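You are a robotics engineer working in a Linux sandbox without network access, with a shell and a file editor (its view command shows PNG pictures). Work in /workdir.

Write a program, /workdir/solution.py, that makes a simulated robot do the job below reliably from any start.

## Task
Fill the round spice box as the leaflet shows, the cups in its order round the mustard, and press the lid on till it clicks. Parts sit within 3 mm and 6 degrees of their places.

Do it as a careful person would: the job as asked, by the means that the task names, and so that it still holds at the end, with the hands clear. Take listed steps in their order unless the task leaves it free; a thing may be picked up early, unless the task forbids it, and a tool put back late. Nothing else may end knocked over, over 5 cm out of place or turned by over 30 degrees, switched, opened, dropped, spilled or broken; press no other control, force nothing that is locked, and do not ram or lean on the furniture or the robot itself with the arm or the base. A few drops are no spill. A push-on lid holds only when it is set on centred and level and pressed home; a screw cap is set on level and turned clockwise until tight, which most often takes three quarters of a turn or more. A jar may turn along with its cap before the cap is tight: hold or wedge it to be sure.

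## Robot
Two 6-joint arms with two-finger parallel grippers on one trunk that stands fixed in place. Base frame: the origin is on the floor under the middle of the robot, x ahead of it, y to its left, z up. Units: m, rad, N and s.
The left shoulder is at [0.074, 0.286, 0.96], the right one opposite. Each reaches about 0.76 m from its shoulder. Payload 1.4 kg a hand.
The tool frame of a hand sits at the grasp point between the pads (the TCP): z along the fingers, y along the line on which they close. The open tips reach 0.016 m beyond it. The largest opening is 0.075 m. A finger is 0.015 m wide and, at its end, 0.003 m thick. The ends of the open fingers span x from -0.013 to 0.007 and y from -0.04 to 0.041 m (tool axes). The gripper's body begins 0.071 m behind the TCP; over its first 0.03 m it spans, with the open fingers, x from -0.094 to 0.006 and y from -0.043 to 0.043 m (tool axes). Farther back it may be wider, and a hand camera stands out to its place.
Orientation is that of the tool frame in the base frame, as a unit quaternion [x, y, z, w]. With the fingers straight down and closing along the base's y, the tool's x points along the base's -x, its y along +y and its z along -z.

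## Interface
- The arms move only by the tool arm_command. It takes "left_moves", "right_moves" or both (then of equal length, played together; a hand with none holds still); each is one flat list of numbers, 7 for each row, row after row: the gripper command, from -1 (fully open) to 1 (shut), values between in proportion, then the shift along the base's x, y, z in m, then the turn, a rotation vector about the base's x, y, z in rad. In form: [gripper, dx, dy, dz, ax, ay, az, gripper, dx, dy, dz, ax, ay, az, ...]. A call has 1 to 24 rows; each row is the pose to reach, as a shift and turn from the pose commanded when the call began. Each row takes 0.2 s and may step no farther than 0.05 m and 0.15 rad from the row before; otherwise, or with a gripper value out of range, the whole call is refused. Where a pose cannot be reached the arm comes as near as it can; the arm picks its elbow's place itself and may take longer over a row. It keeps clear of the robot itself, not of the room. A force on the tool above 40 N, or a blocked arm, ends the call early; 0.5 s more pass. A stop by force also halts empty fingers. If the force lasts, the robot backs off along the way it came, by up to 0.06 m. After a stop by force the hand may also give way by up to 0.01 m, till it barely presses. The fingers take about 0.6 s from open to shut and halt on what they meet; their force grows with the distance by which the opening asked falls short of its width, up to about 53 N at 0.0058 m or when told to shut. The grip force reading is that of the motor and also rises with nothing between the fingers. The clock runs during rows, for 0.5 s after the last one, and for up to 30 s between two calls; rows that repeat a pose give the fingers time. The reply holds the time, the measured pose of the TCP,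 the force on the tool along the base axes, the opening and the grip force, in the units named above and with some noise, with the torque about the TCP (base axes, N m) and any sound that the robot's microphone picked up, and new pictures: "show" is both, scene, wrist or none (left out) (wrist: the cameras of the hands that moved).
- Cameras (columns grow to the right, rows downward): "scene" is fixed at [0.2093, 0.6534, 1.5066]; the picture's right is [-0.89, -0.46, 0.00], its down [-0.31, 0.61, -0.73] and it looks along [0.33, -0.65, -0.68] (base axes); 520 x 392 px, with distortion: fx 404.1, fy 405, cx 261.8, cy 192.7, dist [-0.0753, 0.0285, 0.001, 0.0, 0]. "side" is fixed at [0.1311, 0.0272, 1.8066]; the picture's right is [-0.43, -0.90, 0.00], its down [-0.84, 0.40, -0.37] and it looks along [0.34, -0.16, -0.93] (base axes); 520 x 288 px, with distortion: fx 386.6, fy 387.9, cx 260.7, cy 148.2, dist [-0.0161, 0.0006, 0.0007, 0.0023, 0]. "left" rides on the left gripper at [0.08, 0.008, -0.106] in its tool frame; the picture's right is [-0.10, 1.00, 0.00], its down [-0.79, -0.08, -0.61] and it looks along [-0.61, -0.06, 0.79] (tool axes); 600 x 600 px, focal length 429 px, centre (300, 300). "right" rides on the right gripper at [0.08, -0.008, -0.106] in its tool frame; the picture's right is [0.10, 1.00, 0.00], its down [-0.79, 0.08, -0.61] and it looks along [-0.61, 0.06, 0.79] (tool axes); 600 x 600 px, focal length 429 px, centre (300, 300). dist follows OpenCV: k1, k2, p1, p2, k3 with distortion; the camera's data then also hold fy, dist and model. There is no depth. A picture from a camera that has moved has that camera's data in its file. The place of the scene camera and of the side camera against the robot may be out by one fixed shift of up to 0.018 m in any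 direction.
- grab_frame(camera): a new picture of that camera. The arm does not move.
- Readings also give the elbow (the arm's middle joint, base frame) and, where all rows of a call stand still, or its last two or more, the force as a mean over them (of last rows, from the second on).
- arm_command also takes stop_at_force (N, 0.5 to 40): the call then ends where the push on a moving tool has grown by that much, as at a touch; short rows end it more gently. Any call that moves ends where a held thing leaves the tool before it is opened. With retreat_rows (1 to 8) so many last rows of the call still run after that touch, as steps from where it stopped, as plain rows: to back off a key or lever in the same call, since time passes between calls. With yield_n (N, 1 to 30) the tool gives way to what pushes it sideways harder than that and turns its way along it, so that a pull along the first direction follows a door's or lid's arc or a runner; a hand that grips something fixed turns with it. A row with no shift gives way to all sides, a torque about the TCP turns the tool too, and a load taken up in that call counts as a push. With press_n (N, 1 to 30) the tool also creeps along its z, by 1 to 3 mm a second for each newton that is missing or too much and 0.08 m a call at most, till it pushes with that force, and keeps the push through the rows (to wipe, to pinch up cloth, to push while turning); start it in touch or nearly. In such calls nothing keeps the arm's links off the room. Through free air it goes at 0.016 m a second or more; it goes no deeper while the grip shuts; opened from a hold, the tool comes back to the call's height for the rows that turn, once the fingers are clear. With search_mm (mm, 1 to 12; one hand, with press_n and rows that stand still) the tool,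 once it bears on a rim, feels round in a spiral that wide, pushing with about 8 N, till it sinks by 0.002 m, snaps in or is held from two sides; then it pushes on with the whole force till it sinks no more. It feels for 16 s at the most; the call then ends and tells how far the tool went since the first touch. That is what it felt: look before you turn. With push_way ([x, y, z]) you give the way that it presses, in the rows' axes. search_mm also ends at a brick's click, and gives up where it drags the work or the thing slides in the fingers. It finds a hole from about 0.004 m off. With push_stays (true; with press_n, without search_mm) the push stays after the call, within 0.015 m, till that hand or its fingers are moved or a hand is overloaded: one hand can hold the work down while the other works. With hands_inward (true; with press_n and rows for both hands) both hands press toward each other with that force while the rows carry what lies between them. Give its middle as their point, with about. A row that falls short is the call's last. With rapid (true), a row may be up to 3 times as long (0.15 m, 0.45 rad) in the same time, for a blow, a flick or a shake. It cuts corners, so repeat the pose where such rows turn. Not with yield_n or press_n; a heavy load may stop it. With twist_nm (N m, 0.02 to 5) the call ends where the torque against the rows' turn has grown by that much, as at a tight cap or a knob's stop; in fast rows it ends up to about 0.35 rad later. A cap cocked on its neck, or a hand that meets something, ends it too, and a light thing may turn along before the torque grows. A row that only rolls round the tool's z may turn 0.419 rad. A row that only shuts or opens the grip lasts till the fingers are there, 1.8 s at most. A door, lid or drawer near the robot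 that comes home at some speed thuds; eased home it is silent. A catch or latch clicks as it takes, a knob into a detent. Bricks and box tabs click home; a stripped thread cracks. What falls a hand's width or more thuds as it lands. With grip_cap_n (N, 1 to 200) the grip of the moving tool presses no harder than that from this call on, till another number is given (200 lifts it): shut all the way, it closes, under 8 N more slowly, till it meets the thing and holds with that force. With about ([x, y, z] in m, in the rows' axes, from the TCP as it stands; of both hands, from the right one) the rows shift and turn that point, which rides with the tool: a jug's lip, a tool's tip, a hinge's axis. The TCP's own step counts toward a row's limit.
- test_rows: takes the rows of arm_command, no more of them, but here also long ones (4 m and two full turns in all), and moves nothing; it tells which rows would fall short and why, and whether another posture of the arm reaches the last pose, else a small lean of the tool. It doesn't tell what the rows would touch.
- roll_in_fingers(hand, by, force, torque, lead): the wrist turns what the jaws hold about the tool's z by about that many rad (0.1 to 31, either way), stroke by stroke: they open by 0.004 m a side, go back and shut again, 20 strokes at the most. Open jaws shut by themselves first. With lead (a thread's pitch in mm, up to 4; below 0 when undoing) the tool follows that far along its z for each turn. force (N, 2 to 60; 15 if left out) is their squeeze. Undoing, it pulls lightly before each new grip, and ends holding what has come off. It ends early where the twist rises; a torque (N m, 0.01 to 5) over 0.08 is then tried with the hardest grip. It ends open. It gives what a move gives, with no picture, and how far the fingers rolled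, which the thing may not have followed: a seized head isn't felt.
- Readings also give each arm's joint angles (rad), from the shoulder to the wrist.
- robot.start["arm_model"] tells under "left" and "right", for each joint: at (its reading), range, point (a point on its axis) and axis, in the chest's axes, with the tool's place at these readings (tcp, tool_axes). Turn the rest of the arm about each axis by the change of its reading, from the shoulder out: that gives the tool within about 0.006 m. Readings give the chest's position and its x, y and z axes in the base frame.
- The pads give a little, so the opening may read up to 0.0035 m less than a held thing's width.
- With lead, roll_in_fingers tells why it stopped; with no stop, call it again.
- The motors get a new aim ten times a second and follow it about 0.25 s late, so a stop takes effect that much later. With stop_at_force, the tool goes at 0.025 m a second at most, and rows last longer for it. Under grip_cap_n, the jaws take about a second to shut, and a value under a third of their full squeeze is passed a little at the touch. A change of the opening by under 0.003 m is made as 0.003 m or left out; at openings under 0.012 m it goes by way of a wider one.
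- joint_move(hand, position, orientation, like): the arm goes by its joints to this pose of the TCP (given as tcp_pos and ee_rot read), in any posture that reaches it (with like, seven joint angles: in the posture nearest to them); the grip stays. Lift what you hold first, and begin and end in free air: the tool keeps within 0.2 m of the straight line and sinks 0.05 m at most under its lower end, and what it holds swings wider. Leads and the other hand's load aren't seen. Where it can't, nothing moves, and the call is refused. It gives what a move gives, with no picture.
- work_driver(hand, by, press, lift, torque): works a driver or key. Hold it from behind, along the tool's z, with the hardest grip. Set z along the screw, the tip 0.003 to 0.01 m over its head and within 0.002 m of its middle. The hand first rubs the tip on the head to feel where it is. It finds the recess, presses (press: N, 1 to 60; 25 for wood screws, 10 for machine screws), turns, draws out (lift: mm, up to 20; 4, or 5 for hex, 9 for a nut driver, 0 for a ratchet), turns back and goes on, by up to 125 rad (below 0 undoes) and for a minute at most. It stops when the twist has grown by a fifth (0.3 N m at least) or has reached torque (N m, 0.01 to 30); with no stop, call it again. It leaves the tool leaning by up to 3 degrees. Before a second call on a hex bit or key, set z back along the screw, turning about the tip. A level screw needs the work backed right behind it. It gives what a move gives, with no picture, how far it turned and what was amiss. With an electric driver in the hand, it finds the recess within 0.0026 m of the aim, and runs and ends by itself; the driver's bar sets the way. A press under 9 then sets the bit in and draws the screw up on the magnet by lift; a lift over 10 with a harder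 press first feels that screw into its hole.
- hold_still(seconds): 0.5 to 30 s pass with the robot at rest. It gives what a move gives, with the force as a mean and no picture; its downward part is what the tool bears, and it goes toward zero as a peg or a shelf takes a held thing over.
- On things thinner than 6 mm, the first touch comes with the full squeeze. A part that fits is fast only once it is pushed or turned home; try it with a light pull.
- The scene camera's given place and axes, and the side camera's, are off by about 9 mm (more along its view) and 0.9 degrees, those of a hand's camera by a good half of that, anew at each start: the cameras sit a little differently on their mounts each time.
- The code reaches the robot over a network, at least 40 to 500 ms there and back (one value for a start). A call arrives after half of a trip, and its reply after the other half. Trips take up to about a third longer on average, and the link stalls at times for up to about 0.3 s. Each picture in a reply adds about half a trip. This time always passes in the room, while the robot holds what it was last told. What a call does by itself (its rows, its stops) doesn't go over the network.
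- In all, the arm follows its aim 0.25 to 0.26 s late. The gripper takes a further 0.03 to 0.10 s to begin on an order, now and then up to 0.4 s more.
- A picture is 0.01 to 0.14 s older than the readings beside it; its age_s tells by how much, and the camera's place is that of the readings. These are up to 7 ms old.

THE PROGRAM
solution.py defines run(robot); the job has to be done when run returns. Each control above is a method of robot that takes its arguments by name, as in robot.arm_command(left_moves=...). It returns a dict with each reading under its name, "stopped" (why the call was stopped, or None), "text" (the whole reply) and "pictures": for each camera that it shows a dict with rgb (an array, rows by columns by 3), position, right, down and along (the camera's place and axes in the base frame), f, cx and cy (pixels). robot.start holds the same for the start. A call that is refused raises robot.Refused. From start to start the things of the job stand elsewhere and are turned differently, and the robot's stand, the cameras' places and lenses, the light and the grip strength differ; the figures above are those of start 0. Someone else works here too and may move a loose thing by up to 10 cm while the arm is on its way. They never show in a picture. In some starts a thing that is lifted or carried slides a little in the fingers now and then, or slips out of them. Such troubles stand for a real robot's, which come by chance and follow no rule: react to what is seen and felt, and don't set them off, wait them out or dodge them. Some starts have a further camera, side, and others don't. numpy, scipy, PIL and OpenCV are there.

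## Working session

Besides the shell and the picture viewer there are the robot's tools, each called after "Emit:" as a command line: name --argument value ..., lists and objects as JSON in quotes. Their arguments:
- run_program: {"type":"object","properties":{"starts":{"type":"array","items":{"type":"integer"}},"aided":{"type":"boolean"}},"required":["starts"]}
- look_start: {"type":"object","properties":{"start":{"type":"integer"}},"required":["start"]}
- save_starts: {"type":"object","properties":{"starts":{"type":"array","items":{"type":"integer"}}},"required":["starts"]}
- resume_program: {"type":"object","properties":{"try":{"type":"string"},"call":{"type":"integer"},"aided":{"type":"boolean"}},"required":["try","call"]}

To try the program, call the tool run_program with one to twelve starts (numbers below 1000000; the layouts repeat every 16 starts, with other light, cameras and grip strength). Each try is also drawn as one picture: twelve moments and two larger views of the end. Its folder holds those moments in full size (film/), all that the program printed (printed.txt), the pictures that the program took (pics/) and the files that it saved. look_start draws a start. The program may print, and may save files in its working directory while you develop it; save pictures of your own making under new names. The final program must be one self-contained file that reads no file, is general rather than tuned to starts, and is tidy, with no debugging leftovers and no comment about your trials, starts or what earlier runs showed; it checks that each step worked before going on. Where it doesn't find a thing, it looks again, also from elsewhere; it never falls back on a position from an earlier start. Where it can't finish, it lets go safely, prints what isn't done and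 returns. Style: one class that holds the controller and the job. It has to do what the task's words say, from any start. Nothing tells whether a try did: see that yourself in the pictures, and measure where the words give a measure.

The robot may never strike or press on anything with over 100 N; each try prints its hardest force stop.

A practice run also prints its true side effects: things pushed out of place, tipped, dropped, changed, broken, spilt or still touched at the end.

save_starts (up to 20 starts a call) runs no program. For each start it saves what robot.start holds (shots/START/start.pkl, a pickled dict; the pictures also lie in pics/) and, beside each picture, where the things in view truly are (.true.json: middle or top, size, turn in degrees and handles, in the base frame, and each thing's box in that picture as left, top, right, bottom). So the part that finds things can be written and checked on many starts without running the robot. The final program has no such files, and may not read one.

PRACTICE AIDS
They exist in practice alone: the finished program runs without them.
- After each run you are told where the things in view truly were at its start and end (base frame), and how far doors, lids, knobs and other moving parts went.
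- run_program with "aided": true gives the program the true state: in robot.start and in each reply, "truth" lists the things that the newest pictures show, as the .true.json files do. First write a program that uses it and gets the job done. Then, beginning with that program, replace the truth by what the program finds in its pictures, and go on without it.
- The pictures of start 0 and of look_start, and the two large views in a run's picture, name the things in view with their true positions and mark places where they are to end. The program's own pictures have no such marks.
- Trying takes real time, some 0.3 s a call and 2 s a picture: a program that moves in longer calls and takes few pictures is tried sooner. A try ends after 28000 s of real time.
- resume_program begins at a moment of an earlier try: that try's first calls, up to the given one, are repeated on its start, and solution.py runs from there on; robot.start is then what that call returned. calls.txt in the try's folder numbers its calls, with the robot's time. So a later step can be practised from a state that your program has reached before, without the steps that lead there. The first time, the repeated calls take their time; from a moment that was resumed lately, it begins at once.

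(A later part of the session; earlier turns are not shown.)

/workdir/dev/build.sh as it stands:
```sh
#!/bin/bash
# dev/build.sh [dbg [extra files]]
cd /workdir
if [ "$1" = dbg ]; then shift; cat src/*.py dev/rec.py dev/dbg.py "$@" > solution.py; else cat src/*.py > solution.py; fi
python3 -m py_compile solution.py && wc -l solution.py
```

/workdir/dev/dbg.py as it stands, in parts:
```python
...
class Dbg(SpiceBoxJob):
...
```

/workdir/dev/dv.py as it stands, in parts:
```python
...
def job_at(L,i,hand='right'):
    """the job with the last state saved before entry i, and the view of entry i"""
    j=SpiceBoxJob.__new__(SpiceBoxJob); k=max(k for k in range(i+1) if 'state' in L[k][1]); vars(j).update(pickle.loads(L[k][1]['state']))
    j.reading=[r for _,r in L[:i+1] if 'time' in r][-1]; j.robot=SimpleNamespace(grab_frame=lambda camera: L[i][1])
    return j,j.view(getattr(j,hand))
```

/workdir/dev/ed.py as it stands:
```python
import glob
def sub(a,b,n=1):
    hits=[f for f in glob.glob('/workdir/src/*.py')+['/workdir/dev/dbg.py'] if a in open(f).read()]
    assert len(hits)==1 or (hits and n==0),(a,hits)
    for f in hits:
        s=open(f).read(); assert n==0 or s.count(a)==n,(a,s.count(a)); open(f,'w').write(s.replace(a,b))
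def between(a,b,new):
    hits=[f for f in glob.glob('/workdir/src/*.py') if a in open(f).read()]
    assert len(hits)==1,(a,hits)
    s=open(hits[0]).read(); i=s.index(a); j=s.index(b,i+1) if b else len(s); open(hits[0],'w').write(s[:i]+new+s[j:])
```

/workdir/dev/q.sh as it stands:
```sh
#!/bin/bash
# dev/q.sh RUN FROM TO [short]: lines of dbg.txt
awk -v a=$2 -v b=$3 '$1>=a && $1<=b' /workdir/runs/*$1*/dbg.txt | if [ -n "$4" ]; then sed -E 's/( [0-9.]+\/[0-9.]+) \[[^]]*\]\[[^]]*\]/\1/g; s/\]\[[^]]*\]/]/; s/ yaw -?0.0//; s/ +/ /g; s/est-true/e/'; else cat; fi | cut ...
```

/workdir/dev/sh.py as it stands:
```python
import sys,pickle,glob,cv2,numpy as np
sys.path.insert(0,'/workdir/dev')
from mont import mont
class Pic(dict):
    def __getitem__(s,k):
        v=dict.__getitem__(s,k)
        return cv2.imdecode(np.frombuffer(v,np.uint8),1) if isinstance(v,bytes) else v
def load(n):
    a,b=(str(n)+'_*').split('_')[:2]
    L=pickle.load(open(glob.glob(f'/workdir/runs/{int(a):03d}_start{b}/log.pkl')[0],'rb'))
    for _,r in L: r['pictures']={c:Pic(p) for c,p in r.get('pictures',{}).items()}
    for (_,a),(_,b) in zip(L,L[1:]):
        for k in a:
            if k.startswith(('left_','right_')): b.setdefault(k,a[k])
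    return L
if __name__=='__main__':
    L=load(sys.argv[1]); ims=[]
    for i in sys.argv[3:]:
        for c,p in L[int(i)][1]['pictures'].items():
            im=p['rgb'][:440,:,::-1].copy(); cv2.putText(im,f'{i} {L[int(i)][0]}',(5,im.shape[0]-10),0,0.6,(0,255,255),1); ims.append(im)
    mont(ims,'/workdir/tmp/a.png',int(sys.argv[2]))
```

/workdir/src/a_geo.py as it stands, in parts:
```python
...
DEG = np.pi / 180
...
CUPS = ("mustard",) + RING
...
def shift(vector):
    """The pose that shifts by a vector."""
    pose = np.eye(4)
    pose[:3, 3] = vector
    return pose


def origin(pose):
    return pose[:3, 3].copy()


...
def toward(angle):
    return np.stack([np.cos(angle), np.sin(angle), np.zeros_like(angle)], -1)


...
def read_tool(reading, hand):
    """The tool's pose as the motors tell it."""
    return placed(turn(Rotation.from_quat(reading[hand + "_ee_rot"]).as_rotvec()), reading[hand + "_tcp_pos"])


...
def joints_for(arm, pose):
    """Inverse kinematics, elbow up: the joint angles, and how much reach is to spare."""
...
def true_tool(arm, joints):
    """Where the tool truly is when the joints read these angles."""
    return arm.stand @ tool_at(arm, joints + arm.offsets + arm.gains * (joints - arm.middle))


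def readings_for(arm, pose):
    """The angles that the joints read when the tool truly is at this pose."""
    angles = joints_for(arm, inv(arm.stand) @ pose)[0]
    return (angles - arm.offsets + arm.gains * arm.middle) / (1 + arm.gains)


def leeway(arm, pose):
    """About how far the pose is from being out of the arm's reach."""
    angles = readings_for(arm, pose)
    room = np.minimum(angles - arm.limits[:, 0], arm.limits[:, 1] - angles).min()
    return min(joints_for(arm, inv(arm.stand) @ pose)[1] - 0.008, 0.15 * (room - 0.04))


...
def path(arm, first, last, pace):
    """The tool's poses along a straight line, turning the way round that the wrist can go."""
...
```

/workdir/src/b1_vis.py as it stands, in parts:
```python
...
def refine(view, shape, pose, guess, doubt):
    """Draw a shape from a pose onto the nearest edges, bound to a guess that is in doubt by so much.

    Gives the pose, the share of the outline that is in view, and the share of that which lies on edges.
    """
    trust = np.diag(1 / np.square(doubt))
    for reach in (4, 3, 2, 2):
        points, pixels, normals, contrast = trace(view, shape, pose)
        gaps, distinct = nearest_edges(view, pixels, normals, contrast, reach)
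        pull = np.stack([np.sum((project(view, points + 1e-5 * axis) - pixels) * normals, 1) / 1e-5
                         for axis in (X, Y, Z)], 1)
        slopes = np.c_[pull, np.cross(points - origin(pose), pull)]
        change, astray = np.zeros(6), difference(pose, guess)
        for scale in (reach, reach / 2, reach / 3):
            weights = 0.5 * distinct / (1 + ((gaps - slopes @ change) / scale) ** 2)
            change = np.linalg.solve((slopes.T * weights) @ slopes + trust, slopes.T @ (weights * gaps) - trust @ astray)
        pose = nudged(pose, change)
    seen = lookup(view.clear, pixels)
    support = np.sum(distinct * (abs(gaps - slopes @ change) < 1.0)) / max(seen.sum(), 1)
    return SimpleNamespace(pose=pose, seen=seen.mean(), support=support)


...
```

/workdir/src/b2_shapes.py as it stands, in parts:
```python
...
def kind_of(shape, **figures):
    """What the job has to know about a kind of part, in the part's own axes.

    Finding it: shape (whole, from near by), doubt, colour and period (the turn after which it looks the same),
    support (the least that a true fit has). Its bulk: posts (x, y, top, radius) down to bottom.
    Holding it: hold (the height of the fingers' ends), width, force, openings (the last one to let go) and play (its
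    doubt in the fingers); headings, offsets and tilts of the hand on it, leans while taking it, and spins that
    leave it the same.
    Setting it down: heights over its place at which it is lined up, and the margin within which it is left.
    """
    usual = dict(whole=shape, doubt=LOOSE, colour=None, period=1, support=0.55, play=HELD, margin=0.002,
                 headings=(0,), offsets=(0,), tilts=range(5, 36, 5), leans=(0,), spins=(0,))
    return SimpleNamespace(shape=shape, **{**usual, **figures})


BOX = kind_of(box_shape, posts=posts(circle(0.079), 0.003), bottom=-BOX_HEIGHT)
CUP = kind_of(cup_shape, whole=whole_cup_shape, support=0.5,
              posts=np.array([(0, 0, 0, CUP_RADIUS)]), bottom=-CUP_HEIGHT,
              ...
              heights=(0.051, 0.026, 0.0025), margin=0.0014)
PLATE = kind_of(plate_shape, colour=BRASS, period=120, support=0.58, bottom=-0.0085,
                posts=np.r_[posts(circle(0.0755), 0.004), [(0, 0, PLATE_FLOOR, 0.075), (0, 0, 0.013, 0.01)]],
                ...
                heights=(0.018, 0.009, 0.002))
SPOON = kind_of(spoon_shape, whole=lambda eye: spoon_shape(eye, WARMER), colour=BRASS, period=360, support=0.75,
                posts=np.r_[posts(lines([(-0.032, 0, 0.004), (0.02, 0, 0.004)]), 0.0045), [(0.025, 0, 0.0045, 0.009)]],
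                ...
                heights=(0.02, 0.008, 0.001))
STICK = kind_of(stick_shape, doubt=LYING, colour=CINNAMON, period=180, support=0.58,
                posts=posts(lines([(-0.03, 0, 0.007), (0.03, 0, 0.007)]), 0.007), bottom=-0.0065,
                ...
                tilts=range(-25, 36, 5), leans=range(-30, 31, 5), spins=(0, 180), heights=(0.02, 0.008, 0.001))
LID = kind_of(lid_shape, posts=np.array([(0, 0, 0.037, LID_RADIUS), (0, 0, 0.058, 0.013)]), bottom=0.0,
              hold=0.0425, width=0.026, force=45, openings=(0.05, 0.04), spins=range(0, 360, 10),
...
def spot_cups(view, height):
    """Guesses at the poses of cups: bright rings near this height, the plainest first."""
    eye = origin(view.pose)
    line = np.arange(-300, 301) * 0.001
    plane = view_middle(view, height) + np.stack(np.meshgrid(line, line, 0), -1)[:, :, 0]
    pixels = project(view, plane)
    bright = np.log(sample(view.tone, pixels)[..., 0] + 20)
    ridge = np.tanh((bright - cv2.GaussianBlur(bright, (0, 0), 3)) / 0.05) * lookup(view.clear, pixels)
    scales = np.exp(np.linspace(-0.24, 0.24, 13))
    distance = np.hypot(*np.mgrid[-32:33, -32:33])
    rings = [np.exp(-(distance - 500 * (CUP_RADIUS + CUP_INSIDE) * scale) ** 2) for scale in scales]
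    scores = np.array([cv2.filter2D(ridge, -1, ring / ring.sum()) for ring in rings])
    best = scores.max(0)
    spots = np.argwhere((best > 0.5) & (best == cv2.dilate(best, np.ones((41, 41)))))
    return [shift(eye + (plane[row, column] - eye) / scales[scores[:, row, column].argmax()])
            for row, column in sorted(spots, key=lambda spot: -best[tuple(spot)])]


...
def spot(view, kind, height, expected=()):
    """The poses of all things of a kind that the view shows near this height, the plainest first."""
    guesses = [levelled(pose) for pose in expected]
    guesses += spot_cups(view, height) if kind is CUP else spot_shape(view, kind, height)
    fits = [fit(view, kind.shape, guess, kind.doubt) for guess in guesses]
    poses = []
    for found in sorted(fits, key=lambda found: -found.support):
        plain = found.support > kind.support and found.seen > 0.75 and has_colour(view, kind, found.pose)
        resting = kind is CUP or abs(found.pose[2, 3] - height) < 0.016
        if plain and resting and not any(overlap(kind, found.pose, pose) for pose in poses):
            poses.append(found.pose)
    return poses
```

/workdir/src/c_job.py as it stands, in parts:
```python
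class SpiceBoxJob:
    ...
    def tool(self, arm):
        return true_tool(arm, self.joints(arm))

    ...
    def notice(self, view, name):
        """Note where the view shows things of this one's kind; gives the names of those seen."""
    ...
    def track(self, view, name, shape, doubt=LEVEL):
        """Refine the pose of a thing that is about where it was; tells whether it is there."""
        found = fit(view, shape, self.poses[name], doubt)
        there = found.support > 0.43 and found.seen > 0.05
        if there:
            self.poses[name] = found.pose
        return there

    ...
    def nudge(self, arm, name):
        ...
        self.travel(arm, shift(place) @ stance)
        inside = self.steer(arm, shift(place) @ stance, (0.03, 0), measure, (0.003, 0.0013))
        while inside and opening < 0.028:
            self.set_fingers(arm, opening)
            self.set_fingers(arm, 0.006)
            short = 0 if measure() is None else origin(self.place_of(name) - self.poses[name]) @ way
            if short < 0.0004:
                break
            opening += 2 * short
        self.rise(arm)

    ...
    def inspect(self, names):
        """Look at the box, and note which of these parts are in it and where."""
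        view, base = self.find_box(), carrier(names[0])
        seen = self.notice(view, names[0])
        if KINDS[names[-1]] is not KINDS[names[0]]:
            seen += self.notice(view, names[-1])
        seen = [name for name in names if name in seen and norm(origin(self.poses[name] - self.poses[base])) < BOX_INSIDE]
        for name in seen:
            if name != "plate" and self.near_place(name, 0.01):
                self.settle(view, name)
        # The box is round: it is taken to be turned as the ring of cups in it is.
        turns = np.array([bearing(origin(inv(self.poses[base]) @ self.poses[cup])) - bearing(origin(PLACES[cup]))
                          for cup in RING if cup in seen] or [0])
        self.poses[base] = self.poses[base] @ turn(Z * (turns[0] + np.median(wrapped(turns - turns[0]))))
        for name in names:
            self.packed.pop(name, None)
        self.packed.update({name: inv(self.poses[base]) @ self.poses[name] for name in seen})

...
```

View /workdir/tmp/a.png

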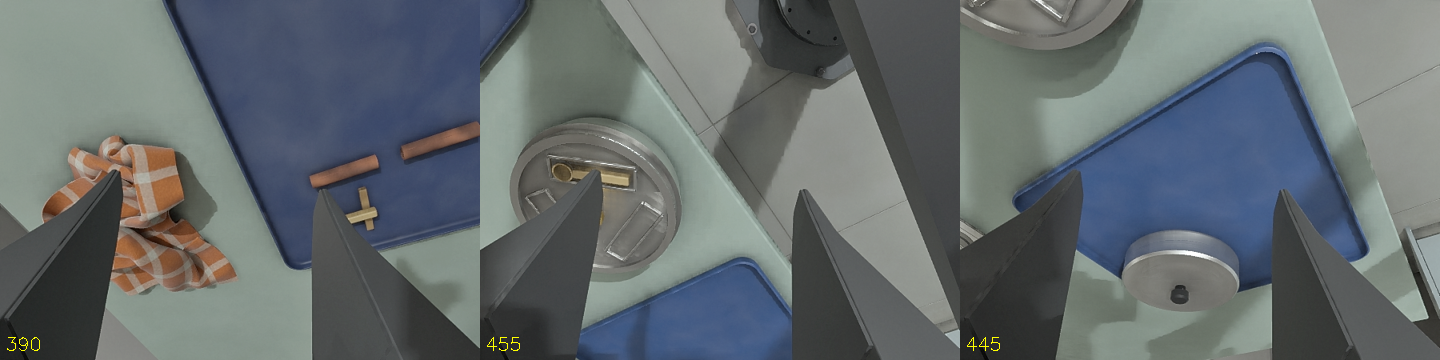

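```bash
cd /workdir; cat > tmp/edit3.py <<'E'
import sys; sys.path.insert(0,'/workdir/dev')
from ed import *
sub('(abs(gaps - slopes @ change) < 1.0)','(abs(gaps - slopes @ change) < 1.3)')
sub('period=1, support=0.55, play','period=1, support=0.6, play')
sub('whole=whole_cup_shape, support=0.5,','whole=whole_cup_shape, support=0.53,')
sub('period=120, support=0.58,','period=120, support=0.63,')
sub('period=360, support=0.75,','period=360, support=0.8,')
sub('period=180, support=0.58,','period=180, support=0.74,')
sub('LID = kind_of(lid_shape, posts=','LID = kind_of(lid_shape, support=0.77, posts=')
sub('found.support > 0.43 and','found.support > 0.45 and')
sub('''        plain = found.support > kind.support and found.seen''','''        needed = kind.support - 0.11 * any(norm(origin(found.pose - pose)) < 0.008 for pose in expected)
        plain = found.support > needed and found.seen''')
sub('''near this height, the plainest first."""
    guesses = [levelled''','''near this height, the plainest first.

    Where a thing is expected, less of its outline has to be plain.
    """
    guesses = [levelled''')
sub('''        seen = self.notice(view, names[0])
''','''        self.poses.update({name: self.poses[base] @ self.packed.pop(name) for name in names if name in self.packed})
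        seen = self.notice(view, names[0])
''')
sub('''        for name in names:
            self.packed.pop(name, None)
        self.packed.update''','''        self.packed.update''')
E
python3 tmp/edit3.py; cat > tmp/x_nudge.py <<'E'
# experiment: release every cup some mm off, to exercise the nudge
_sight = Dbg.sight
RNG = np.random.default_rng(1); OFFS = {n: toward(RNG.uniform(0, 7)) * .0022 for n in CUPS}; OFFS['mustard'] *= 2.8
def sight(s, arm, resting=False):
    g = _sight(s, arm, resting)
    if g is not None and arm.load.name in CUPS and (s.tool(arm) - g)[2, 3] < .035: g = shift(OFFS[arm.load.name]) @ g
    return g
Dbg.sight = sight
E
dev/build.sh dbg tmp/x_nudge.py
```

```text
1320 solution.py
```

Emit:
run_program --starts '[9,11]' --aided true

```text
start 9: the program ran to its end; ended at 1384 s after 706 calls; force stops 0; side effects: none; picture: runs/028_start9/film.png
truly, at the start (base frame, m): round spice box middle [0.53, -0.041, 0.764], turned -91.0 degrees; mustard cup middle [0.494, -0.317, 0.762], turned -92.0 degrees; turmeric cup middle [0.412, -0.215, 0.762], turned -92.0 degrees; chilli powder cup middle [0.497, -0.217, 0.762], turned -92.0 degrees; urad dal cup middle [0.582, -0.219, 0.762], turned -92.0 degrees; cumin cup middle [0.406, -0.414, 0.762], turned -92.0 degrees; fennel cup middle [0.491, -0.417, 0.762], turned -92.0 degrees; chana dal cup middle [0.409, -0.314, 0.762], turned -92.0 degrees; inner plate middle [0.419, 0.174, 0.755], turned -92.0 degrees; cinnamon stick middle [0.565, -0.294, 0.751], turned -92.0 degrees; cinnamon stick middle [0.562, -0.384, 0.751], turned -92.0 degrees; little spice spoon middle [0.622, -0.395, 0.754], turned -92.0 degrees; spice box lid middle [0.577, 0.301, 0.773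], turned -92.0 degrees; blue tray middle [0.501, 0.239, 0.747], turned -92.0 degrees; dishcloth middle [0.556, -0.647, 0.759], its own corners [[0.514, -0.624, 0.741], [0.511, -0.703, 0.747], [0.653, -0.694, 0.742], [0.7, -0.572, 0.741]], 27% lying open
truly, at the end (base frame, m): round spice box middle [0.416, -0.037, 0.764], turned -92.0 degrees; mustard cup middle [0.416, -0.037, 0.762], turned -51.0 degrees; turmeric cup middle [0.455, -0.005, 0.762], turned -90.0 degrees; chilli powder cup middle [0.408, 0.013, 0.762], turned -13.0 degrees; urad dal cup middle [0.368, -0.019, 0.762], turned -110.0 degrees; cumin cup middle [0.377, -0.068, 0.762], turned -35.0 degrees; fennel cup middle [0.424, -0.087, 0.762], turned 8.0 degrees; chana dal cup middle [0.463, -0.055, 0.762], turned 47.0 degrees; inner plate middle [0.416, -0.037, 0.792], turned -51.0 degrees; cinnamon stick middle [0.409, 0.004, 0.792], turned -172.0 degrees; cinnamon stick middle [0.455, -0.054, 0.792], turned -112.0 degrees; little spice spoon middle [0.383, -0.064, 0.789], turned -52.0 degrees; spice box lid middle [0.416, -0.037, 0.803], turned -134.0 degrees; blue tray middle [0.501, 0.239, 0.747], turned -92.0 degrees; navy tray middle [0.519, -0.317, 0.747], turned -92.0 degrees; dishcloth middle [0.556, -0.647, 0.759], its own corners [[0.514, -0.624, 0.741], [0.511, -0.703, 0.747], [0.653, -0.694, 0.742], [0.7, -0.572, 0.741]], 27% lying open

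start 11: the program ran to its end; ended at 1439 s after 749 calls; force stops 0; side effects: none; picture: runs/028_start11/film.png
truly, at the start (base frame, m): round spice box middle [0.53, 0.049, 0.764], turned -77.0 degrees; mustard cup middle [0.495, -0.23, 0.762], turned -90.0 degrees; turmeric cup middle [0.41, -0.13, 0.762], turned -90.0 degrees; chilli powder cup middle [0.495, -0.13, 0.762], turned -90.0 degrees; urad dal cup middle [0.58, -0.13, 0.762], turned -90.0 degrees; cumin cup middle [0.41, -0.33, 0.762], turned -90.0 degrees; fennel cup middle [0.495, -0.33, 0.762], turned -90.0 degrees; chana dal cup middle [0.41, -0.23, 0.762], turned -90.0 degrees; inner plate middle [0.419, 0.278, 0.755], turned -91.0 degrees; cinnamon stick middle [0.565, -0.205, 0.751], turned -90.0 degrees; cinnamon stick middle [0.565, -0.295, 0.751], turned -90.0 degrees; little spice spoon middle [0.625, -0.305, 0.754], turned -90.0 degrees; spice box lid middle [0.575, 0.407, 0.773], turned -91.0 degrees; dishcloth middle [0.556, -0.547, 0.759], its own corners [[0.514, -0.524, 0.741], [0.511, -0.603, 0.747], [0.653, -0.594, 0.742], [0.7, -0.472, 0.741]], 27% lying open; blue tray middle [0.5, 0.344, 0.747], turned -91.0 degrees; navy tray middle [0.52, -0.23, 0.747], turned -90.0 degrees
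truly, at the end (base frame, m): round spice box middle [0.389, 0.048, 0.764], turned -76.0 degrees; mustard cup middle [0.39, 0.048, 0.762], turned -65.0 degrees; turmeric cup middle [0.42, 0.087, 0.762], turned -79.0 degrees; chilli powder cup middle [0.372, 0.096, 0.762], turned -17.0 degrees; urad dal cup middle [0.34, 0.056, 0.762], turned -111.0 degrees; cumin cup middle [0.357, 0.008, 0.762], turned -32.0 degrees; fennel cup middle [0.407, 0.001, 0.762], turned 14.0 degrees; chana dal cup middle [0.439, 0.04, 0.762], turned -124.0 degrees; inner plate middle [0.389, 0.048, 0.792], turned -40.0 degrees; cinnamon stick middle [0.43, 0.041, 0.792], turned -100.0 degrees; cinnamon stick middle [0.375, 0.086, 0.792], turned -160.0 degrees; little spice spoon middle [0.361, 0.015, 0.789], turned -40.0 degrees; spice box lid middle [0.389, 0.048, 0.803], turned -141.0 degrees; blue tray middle [0.5, 0.344, 0.747], turned -91.0 degrees; navy tray middle [0.52, -0.23, 0.747], turned -90.0 degrees; dishcloth middle [0.556, -0.547, 0.759], its own corners [[0.514, -0.524, 0.741], [0.511, -0.603, 0.747], [0.653, -0.594, 0.742], [0.7, -0.472, 0.741]], 27% lying open
```

```bash
cd /workdir; ls runs/028_start9 | tr '\n' ' '; for r in 9 11; do echo; echo == $r; grep -E 'NUDGE|FAILED|LOST|PRESS|END|!!|TOUCH|   cup|try [2-9]' runs/028_start$r/dbg.txt | sed -E 's/ +cup \[([^ ]+ [^ ]+) [^]]*\] ([0-9.]+).*/ (\1)/; s/(TOUCH [^]]*\]).*est-true/\1/' | awk '/^[0-9]+ \(/{printf "%s,%s", $2,$3; next}{printf "\n%s ", substr($0,1,130)}'; done
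```

```text
calls.txt dbg.txt film film.png log.pkl pics printed.txt solution.py 
== 9

91 PICK mustard try 2 [413.7 -33.8 785.5] t 202.8 
121 NUDGE mustard try 2 [-6.1 -2.0 0.0] (-6.6,-2.0)(-6.4,-2.0)(-6.3,-1.9)(-4.3,-0.3)(0.3,0.6)
205 NUDGE urad dal try 1 [1.0 -1.1 -0.0] (0.8,-0.9)(0.8,-0.7)(1.0,-0.4)(1.1,-0.1)(0.8,-0.9)(0.8,-0.9)(0.5,-0.8)(0.2,-0.3)
230 NUDGE chilli try 1 [0.2 2.2 -0.0] (-0.1,2.1)(-0.1,2.2)(-0.1,2.2)(0.2,1.7)(1.1,0.2)
275 NUDGE urad dal try 2 [-0.1 -2.0 -0.0] (-0.3,-1.5)(-0.2,-1.4)(-0.2,-1.3)(-0.2,-1.3)(-0.2,-1.2)(-0.3,-0.9)(-0.6,0.0)
299 NUDGE turmeric try 1 [1.7 1.4 0.0] (1.2,1.2)(1.1,1.2)(1.0,1.0)(0.7,0.3)(-0.1,-1.5)
352 NUDGE chana dal try 1 [-1.4 2.3 -0.0] (-1.2,2.3)(-1.3,2.3)(-1.3,2.3)(-1.0,1.2)(-0.2,-0.6)
394 NUDGE fennel try 1 [-1.7 0.3 -0.0] (-1.5,0.3)(-1.4,0.3)(-1.4,0.4)(-1.5,0.3)(-1.5,0.3)(-1.5,0.3)(-0.4,-0.4)
446 NUDGE cumin try 1 [2.6 -1.7 -0.0] (2.6,-1.6)(2.5,-1.7)(2.5,-1.6)(2.4,-1.6)(2.5,-1.6)(0.1,0.7)
587   TOUCH [-0.1 -0.5 -0.0] [-0.8 0.1 0.3] yaw 0.4 tilt 0 Fz -0 
624   TOUCH [-0.3 -1.5 -0.0] [-1.1 0.4 -0.8] yaw 0.7 tilt 0 Fz -0 
658   TOUCH [-1.1 0.1 -0.0] [-0.7 0.5 0.6] yaw 0.7 tilt 0 Fz 0 
698 !! None ['heard: snap'] F [-0.5, 1.4, 19.9] op 0.0248 
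698 PRESS 28 {} True [0.4113, -0.0451, 0.8362] [-0.5, 1.4, 19.9] 
699 PRESS 1 {} False [0.4119, -0.0439, 0.8384] [-3.4, 3.2, 5.7] 
706 END real 1712 s, sim 1384 s {'mustard': 3, 'urad dal': 3, 'chilli': 2, 'turmeric': 2, 'chana dal': 2, 'fennel': 2, 'cumin': 2} 
== 11

129 STEER FAILED 
139 PICK mustard try 2 [519.7 -232.4 787.2] t 287.7 
193 NUDGE mustard try 2 [-5.1 -2.0 0.0] (-5.3,-2.0)(-5.2,-2.0)(-5.2,-1.9)(-5.2,-1.9)(-3.6,-1.4)(0.6,0.0)
279 NUDGE urad dal try 1 [0.9 -1.2 -0.0] (0.9,-1.1)(0.9,-1.0)(0.8,-1.1)(0.8,-1.3)(0.8,-1.3)(0.8,-1.3)(0.3,-0.4)(0.2,0.1)
304 NUDGE chilli try 1 [-0.3 1.6 -0.0] (-0.3,1.7)(-0.3,1.7)(-0.4,1.7)(-0.5,1.7)(-0.5,1.7)(0.5,0.4)
358 NUDGE turmeric try 1 [1.7 1.5 0.0] (1.4,1.4)(1.4,1.5)(1.4,1.4)(1.3,1.5)(1.3,1.4)(0.1,1.0)(-1.7,0.1)
396 !! stopped in row 7 (right hand): the held thing left the tool; the commanded pose is now the measured one [] F [-3.3, 0.1, 0. 
400 PICK chana dal try 2 [431.8 -230.4 787.7] t 680.2 
432 NUDGE chana dal try 2 [-2.4 1.0 -0.0] (-2.3,0.9)(-2.3,0.9)(-2.4,0.9)(-0.0,0.1)
507 NUDGE cumin try 1 [1.3 -1.5 0.0] (1.4,-1.4)(1.3,-1.5)(1.2,-1.5)(1.3,-1.5)(-0.3,-0.4)
637   TOUCH [-0.9 -0.1 -0.0] [-0.3 0.2 -0.2] yaw -0.5 tilt 0 Fz 0 
667   TOUCH [-1.1 0.5 -0.0] [-0.9 -1.5 -0.2] yaw -1.3 tilt 0 Fz 0 
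703   TOUCH [0.5 -0.0 -0.0] [-0.2 0.6 0.4] yaw -1.0 tilt 0 Fz 1 
741 !! None ['heard: snap'] F [-3.6, 2.5, 24.1] op 0.0248 
741 PRESS 28 {} True [0.3823, 0.0405, 0.832] [-3.6, 2.5, 24.1] 
742 PRESS 1 {} False [0.3825, 0.0407, 0.835] [-1.4, 2.4, 4.3] 
749 END real 1799 s, sim 1439 s {'mustard': 3, 'urad dal': 2, 'chilli': 2, 'turmeric': 2, 'chana dal': 3, 'cumin': 2} 
```

```bash
cd /workdir; dev/q.sh 028_start11 84 130 s | grep ' at' | awk '{printf "%s %s %s %s; ", $1,$3,$4,$5}'; echo; dev/q.sh 028_start9 74 90 s | cut -c1-100; for r in 9 11; do grep packed runs/028_start$r/dbg.txt | tail -15 | grep -v 'spoon\|first' | sed -E 's/ +packed//; s/\]\[[^]]* /,/; s/yaw.*//' | tr '\n' ';'; echo; done; sed -i 's/opening += 2 \* short/opening += 1.5 * short/' src/c_job.py
```

```text
85 [0.9 1.2 22.4]; 87 [0.2 0.1 1.8]; 89 [1.1 -0.8 1.2]; 95 [-4.2 -5.9 55.0]; 97 [-3.9 -4.6 51.0]; 99 [-2.7 -3.2 50.6]; 101 [-2.9 -4.6 52.3]; 103 [-3.5 -4.0 52.1]; 105 [-2.6 -2.9 52.3]; 107 [-2.2 -2.6 51.8]; 109 [-2.2 -2.8 49.1]; 111 [-2.9 -1.9 51.7]; 113 [-2.9 -2.0 50.5]; 115 [-3.2 -2.5 52.4]; 117 [-2.4 -2.0 51.5]; 119 [-3.0 -2.7 49.6]; 121 [-4.5 -3.6 49.4]; 123 [-2.3 -3.0 52.2]; 125 [-2.6 -2.5 53.0]; 127 [-3.3 -3.3 51.1]; 129 [-3.3 -4.1 49.4]; 
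76 at [-1.9 -0.7 50.4] musta 0.86/0.83 box 0.74/0.60 e [-0.2 -0.6 0.4] tilt 2 Fz -0
78 at [-0.8 -1.1 50.1] musta 0.89/0.83 box 0.81/0.59 e [0.0 -0.0 0.1] tilt 1 Fz 0
80 at [5.1 2.2 27.2] box 0.78/0.60 e [0.4 -0.3 0.2] tilt 1 Fz 1
82 at [-0.4 -1.4 23.1] box 0.78/0.76 e [-0.1 0.0 0.1] tilt 1 Fz -1
84 at [-0.7 -0.2 3.8] box 0.69/0.75 e [0.6 0.3 1.8] tilt 0 Fz 0
86 fingers 0.0507 0.0511 0.1
89 notice box 1 True 0.68 0.68 0.34 0.32 0.31
89 notice mustard 1 True 
89 packed mustard False [7.9 -3.2 -0.0] e [0.1 -0.2 0.0] tilt 0
465 mustard True [0.2 0.6 0.0,0.4] est-true [0.2 0.5 0.0] ;465 urad dal True [0.9 0.1 0.0,0.4] est-true [-0.0 0.0 0.3] ;465 chilli True [0.1 0.1 0.0,0.4] est-true [-0.5 0.8 0.7] ;465 turmeric True [-0.3 0.0 0.0,0.3] est-true [0.1 0.5 0.4] ;465 chana dal True [0.1 0.0 0.0,0.5] est-true [0.3 0.4 -0.3] ;465 fennel True [0.2 0.4 0.0,0.4] est-true [-0.4 0.9 -0.7] ;465 cumin True [-0.6 -0.2 -0.0,0.4] est-true [0.4 0.4 -0.4] ;550 plate True [-0.6 0.1 -0.0,0.1] est-true [-0.4 0.3 0.5] ;663 second stick True [-0.1 -0.6 -0.0,-0.6] est-true [0.1 0.9 0.7] ;665 plate True [-0.0 0.0 -0.1,0.1] est-true [0.0 -0.1 0.4] ;
525 mustard True [-0.4 0.3 -0.0,0.1] est-true [-0.4 0.2 0.0] ;525 urad dal True [-0.2 0.2 -0.0,0.1] est-true [-0.4 1.0 -0.1] ;525 chilli True [-0.9 0.4 -0.0,0.1] est-true [0.7 0.0 0.5] ;525 turmeric True [0.9 -0.3 0.0,0.1] est-true [0.7 -0.7 0.6] ;525 chana dal True [-0.2 -0.1 -0.0,0.1] est-true [-0.2 -0.5 0.1] ;525 fennel True [0.6 -0.9 0.0,-0.4] est-true [-0.8 -0.3 -0.5] ;525 cumin True [0.5 0.1 0.0,0.1] est-true [-0.8 1.1 -0.6] ;608 plate True [0.8 0.0 0.0,-1.0] est-true [-0.5 0.3 0.5] ;708 second stick True [-0.9 0.4 -0.0,-0.0] est-true [0.2 1.1 0.5] ;710 plate True [1.1 -0.2 0.0,-1.0] est-true [0.1 0.2 0.5] ;
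```

View /workdir/runs/028_start11/film.png

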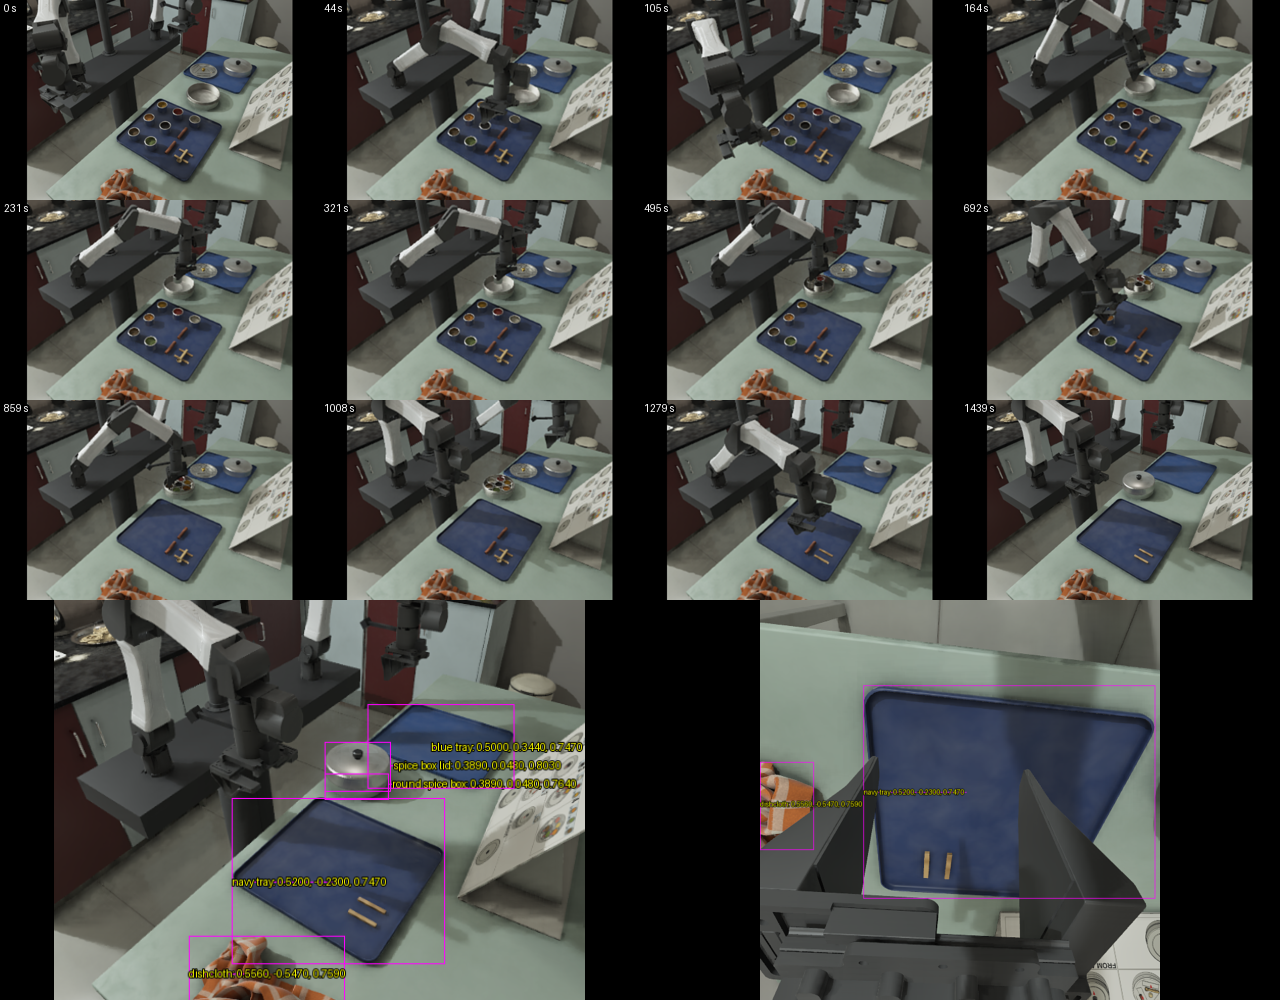

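```bash
cd /workdir; dev/q.sh 028_start11 78 99 | cut -c1-200; dev/q.sh 028_start11 139 160 | grep -E 'plan|box' | head -3 | cut -c1-200; cat > tmp/t7.py <<'E'
exec(open('/workdir/dev/dv.py').read())
L=load('28_11'); j,v=job_at(L,97); a=j.right; T=j.tool(a)
print('leeway now',1e3*leeway(a,T),'lower',1e3*leeway(a,shift(-.05*Z)@T),'tilt',np.arccos(-T[2,2])/DEG,readings_for(a,T))
for run in ('28_11','28_9','27_6','27_7'):
    L=load(run); S=None; out={}
    for i,(tag,r) in enumerate(L):
        if 'state' in r: S=pickle.loads(r['state']); k=i
        if S and 'steer' in tag and 'time' in r:
            h='left' if 'left_moves' in r['call'][1] else 'right'; a=S[h]; key=(k,'pk' if 'pick' in tag else 'pl' if 'place' in tag else 'n')
            out[key]=min(out.get(key,99),1e3*leeway(a,true_tool(a,joints_for(a,read_tool(r,h))[0])))
    print(run,' '.join('%s%d'%(k[1],v) for k,v in out.items()))
E
python3 tmp/t7.py 2>&1 | cut -c1-250
```

```text
78 notice mustard 5 True 
80 notice mustard 4 True 
80 PICK mustard try 1 [518.6 -230.8 787.6] t 208.2
80   plan op 0.07 tilt 6 lean 0 leeway 39.5
83   at [1.3 1.4 43.8][0.3 -0.4 -0.1]  musta 0.96/1.00 [-0.1 -1.4 -1.2][-0.0 -0.0 -0.0]  Fz -1
85   at [0.9 1.2 22.4][0.2 -0.1 0.0]  musta 0.96/1.00 [-0.0 0.7 -0.3][-0.1 0.0 -0.0]  Fz 1
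87   at [0.2 0.1 1.8][0.2 0.1 0.1]  musta 0.98/1.00 [0.1 -0.9 -0.6][-0.1 0.0 -0.0]  Fz 0
89   at [1.1 -0.8 1.2][-0.1 -0.2 0.3]  musta 0.97/1.00 [-0.4 1.1 -0.0][-0.1 0.0 -0.0]  Fz 1
91 fingers 0 0.0466 16.0
95   at [-4.2 -5.9 55.0][-0.2 -0.1 -0.1]  musta 0.88/0.80 [0.4 0.2 1.8][0.1 -0.1 -0.0] box 0.83/0.69 [-0.2 0.6 -1.6][0.2 0.1 0.0] est-true [-0.2 -0.8 -0.0] yaw -0.0 tilt 1 Fz -0
97   at [-3.9 -4.6 51.0][-0.0 0.1 0.1]  musta 0.91/0.80 [0.0 -0.0 0.0][-0.0 -0.1 -0.0] box 0.82/0.68 [-0.0 0.4 0.0][0.1 -0.1 -0.1] est-true [-0.9 -0.5 -0.0] yaw -0.0 tilt 0 Fz -2
99   at [-2.7 -3.2 50.6][-0.1 0.2 0.3]  musta 0.90/0.80 [0.0 0.0 -0.1][0.0 0.0 0.0] box 0.84/0.63 [-0.8 0.4 -0.1][0.0 -0.1 -0.1] est-true [-0.7 -1.1 -0.4] yaw 0.0 tilt 1 Fz -0
139   plan op 0.07 tilt 6 lean 0 leeway 39.0
154   at [-2.2 -2.9 54.6][-0.1 -0.3 0.0]  musta 0.85/0.82 [-0.2 -0.2 -0.5][-0.2 -0.0 -0.0] box 0.84/0.61 [-0.4 0.8 -1.9][0.1 0.0 0.0] est-true [-0.1 -0.8 -0.4] yaw -0.0 tilt 0 Fz -0
156   at [-3.7 -3.5 50.3][-0.3 0.2 -0.0]  musta 0.88/0.82 [-0.0 0.0 -0.0][-0.1 -0.0 -0.0] box 0.87/0.64 [0.6 -0.8 0.3][0.1 -0.1 -0.1] est-true [-0.7 -0.4 0.3] yaw -0.0 tilt 1 Fz 0
leeway now 2.144374408056267 lower 12.254835412165328 tilt 5.529021002285493 [0.77 1.11 0.7  1.32 1.57 0.24]
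28_11 pk31 pl0 pk30 pl0 n19 pk16 pl80 pk71 pl21 n26 n2 pk99 pl9 n2 pk99 pk99 pl3 n1 pk56 pl32 pk99 pl99 n47 pk99 pl96 pk1 pl55 pk8 pl15 pk13 pl4 pk5 pl96
28_9 pk52 pl36 pk53 pl40 n68 pk3 pl93 pk99 pl64 n71 n35 pk99 pl54 n78 n36 pk99 pl29 n15 pk61 pl78 n75 pk99 pl99 n92 pk99 pl18 pk6 pl77 pk6 pl8 pk4 pl10 pk9 pl19
27_6 pk69 pl30 pk0 pl79 pk76 pl65 pk72 pl61 pk99 pl58 pk99 pl46 pk99 pl39 pk73 pl67 pk99 pl99 pk92 pl3 pk7 pl89 n89 pk25 pl16 pk9 pl2 n8 pk14 pl50
27_7 pk62 pl52 pk5 pk6 pl99 pk99 pl79 pk99 pl67 pk99 pl58 pk52 pl83 pk99 pl92 pk99 pl5 pk8 pl85
```

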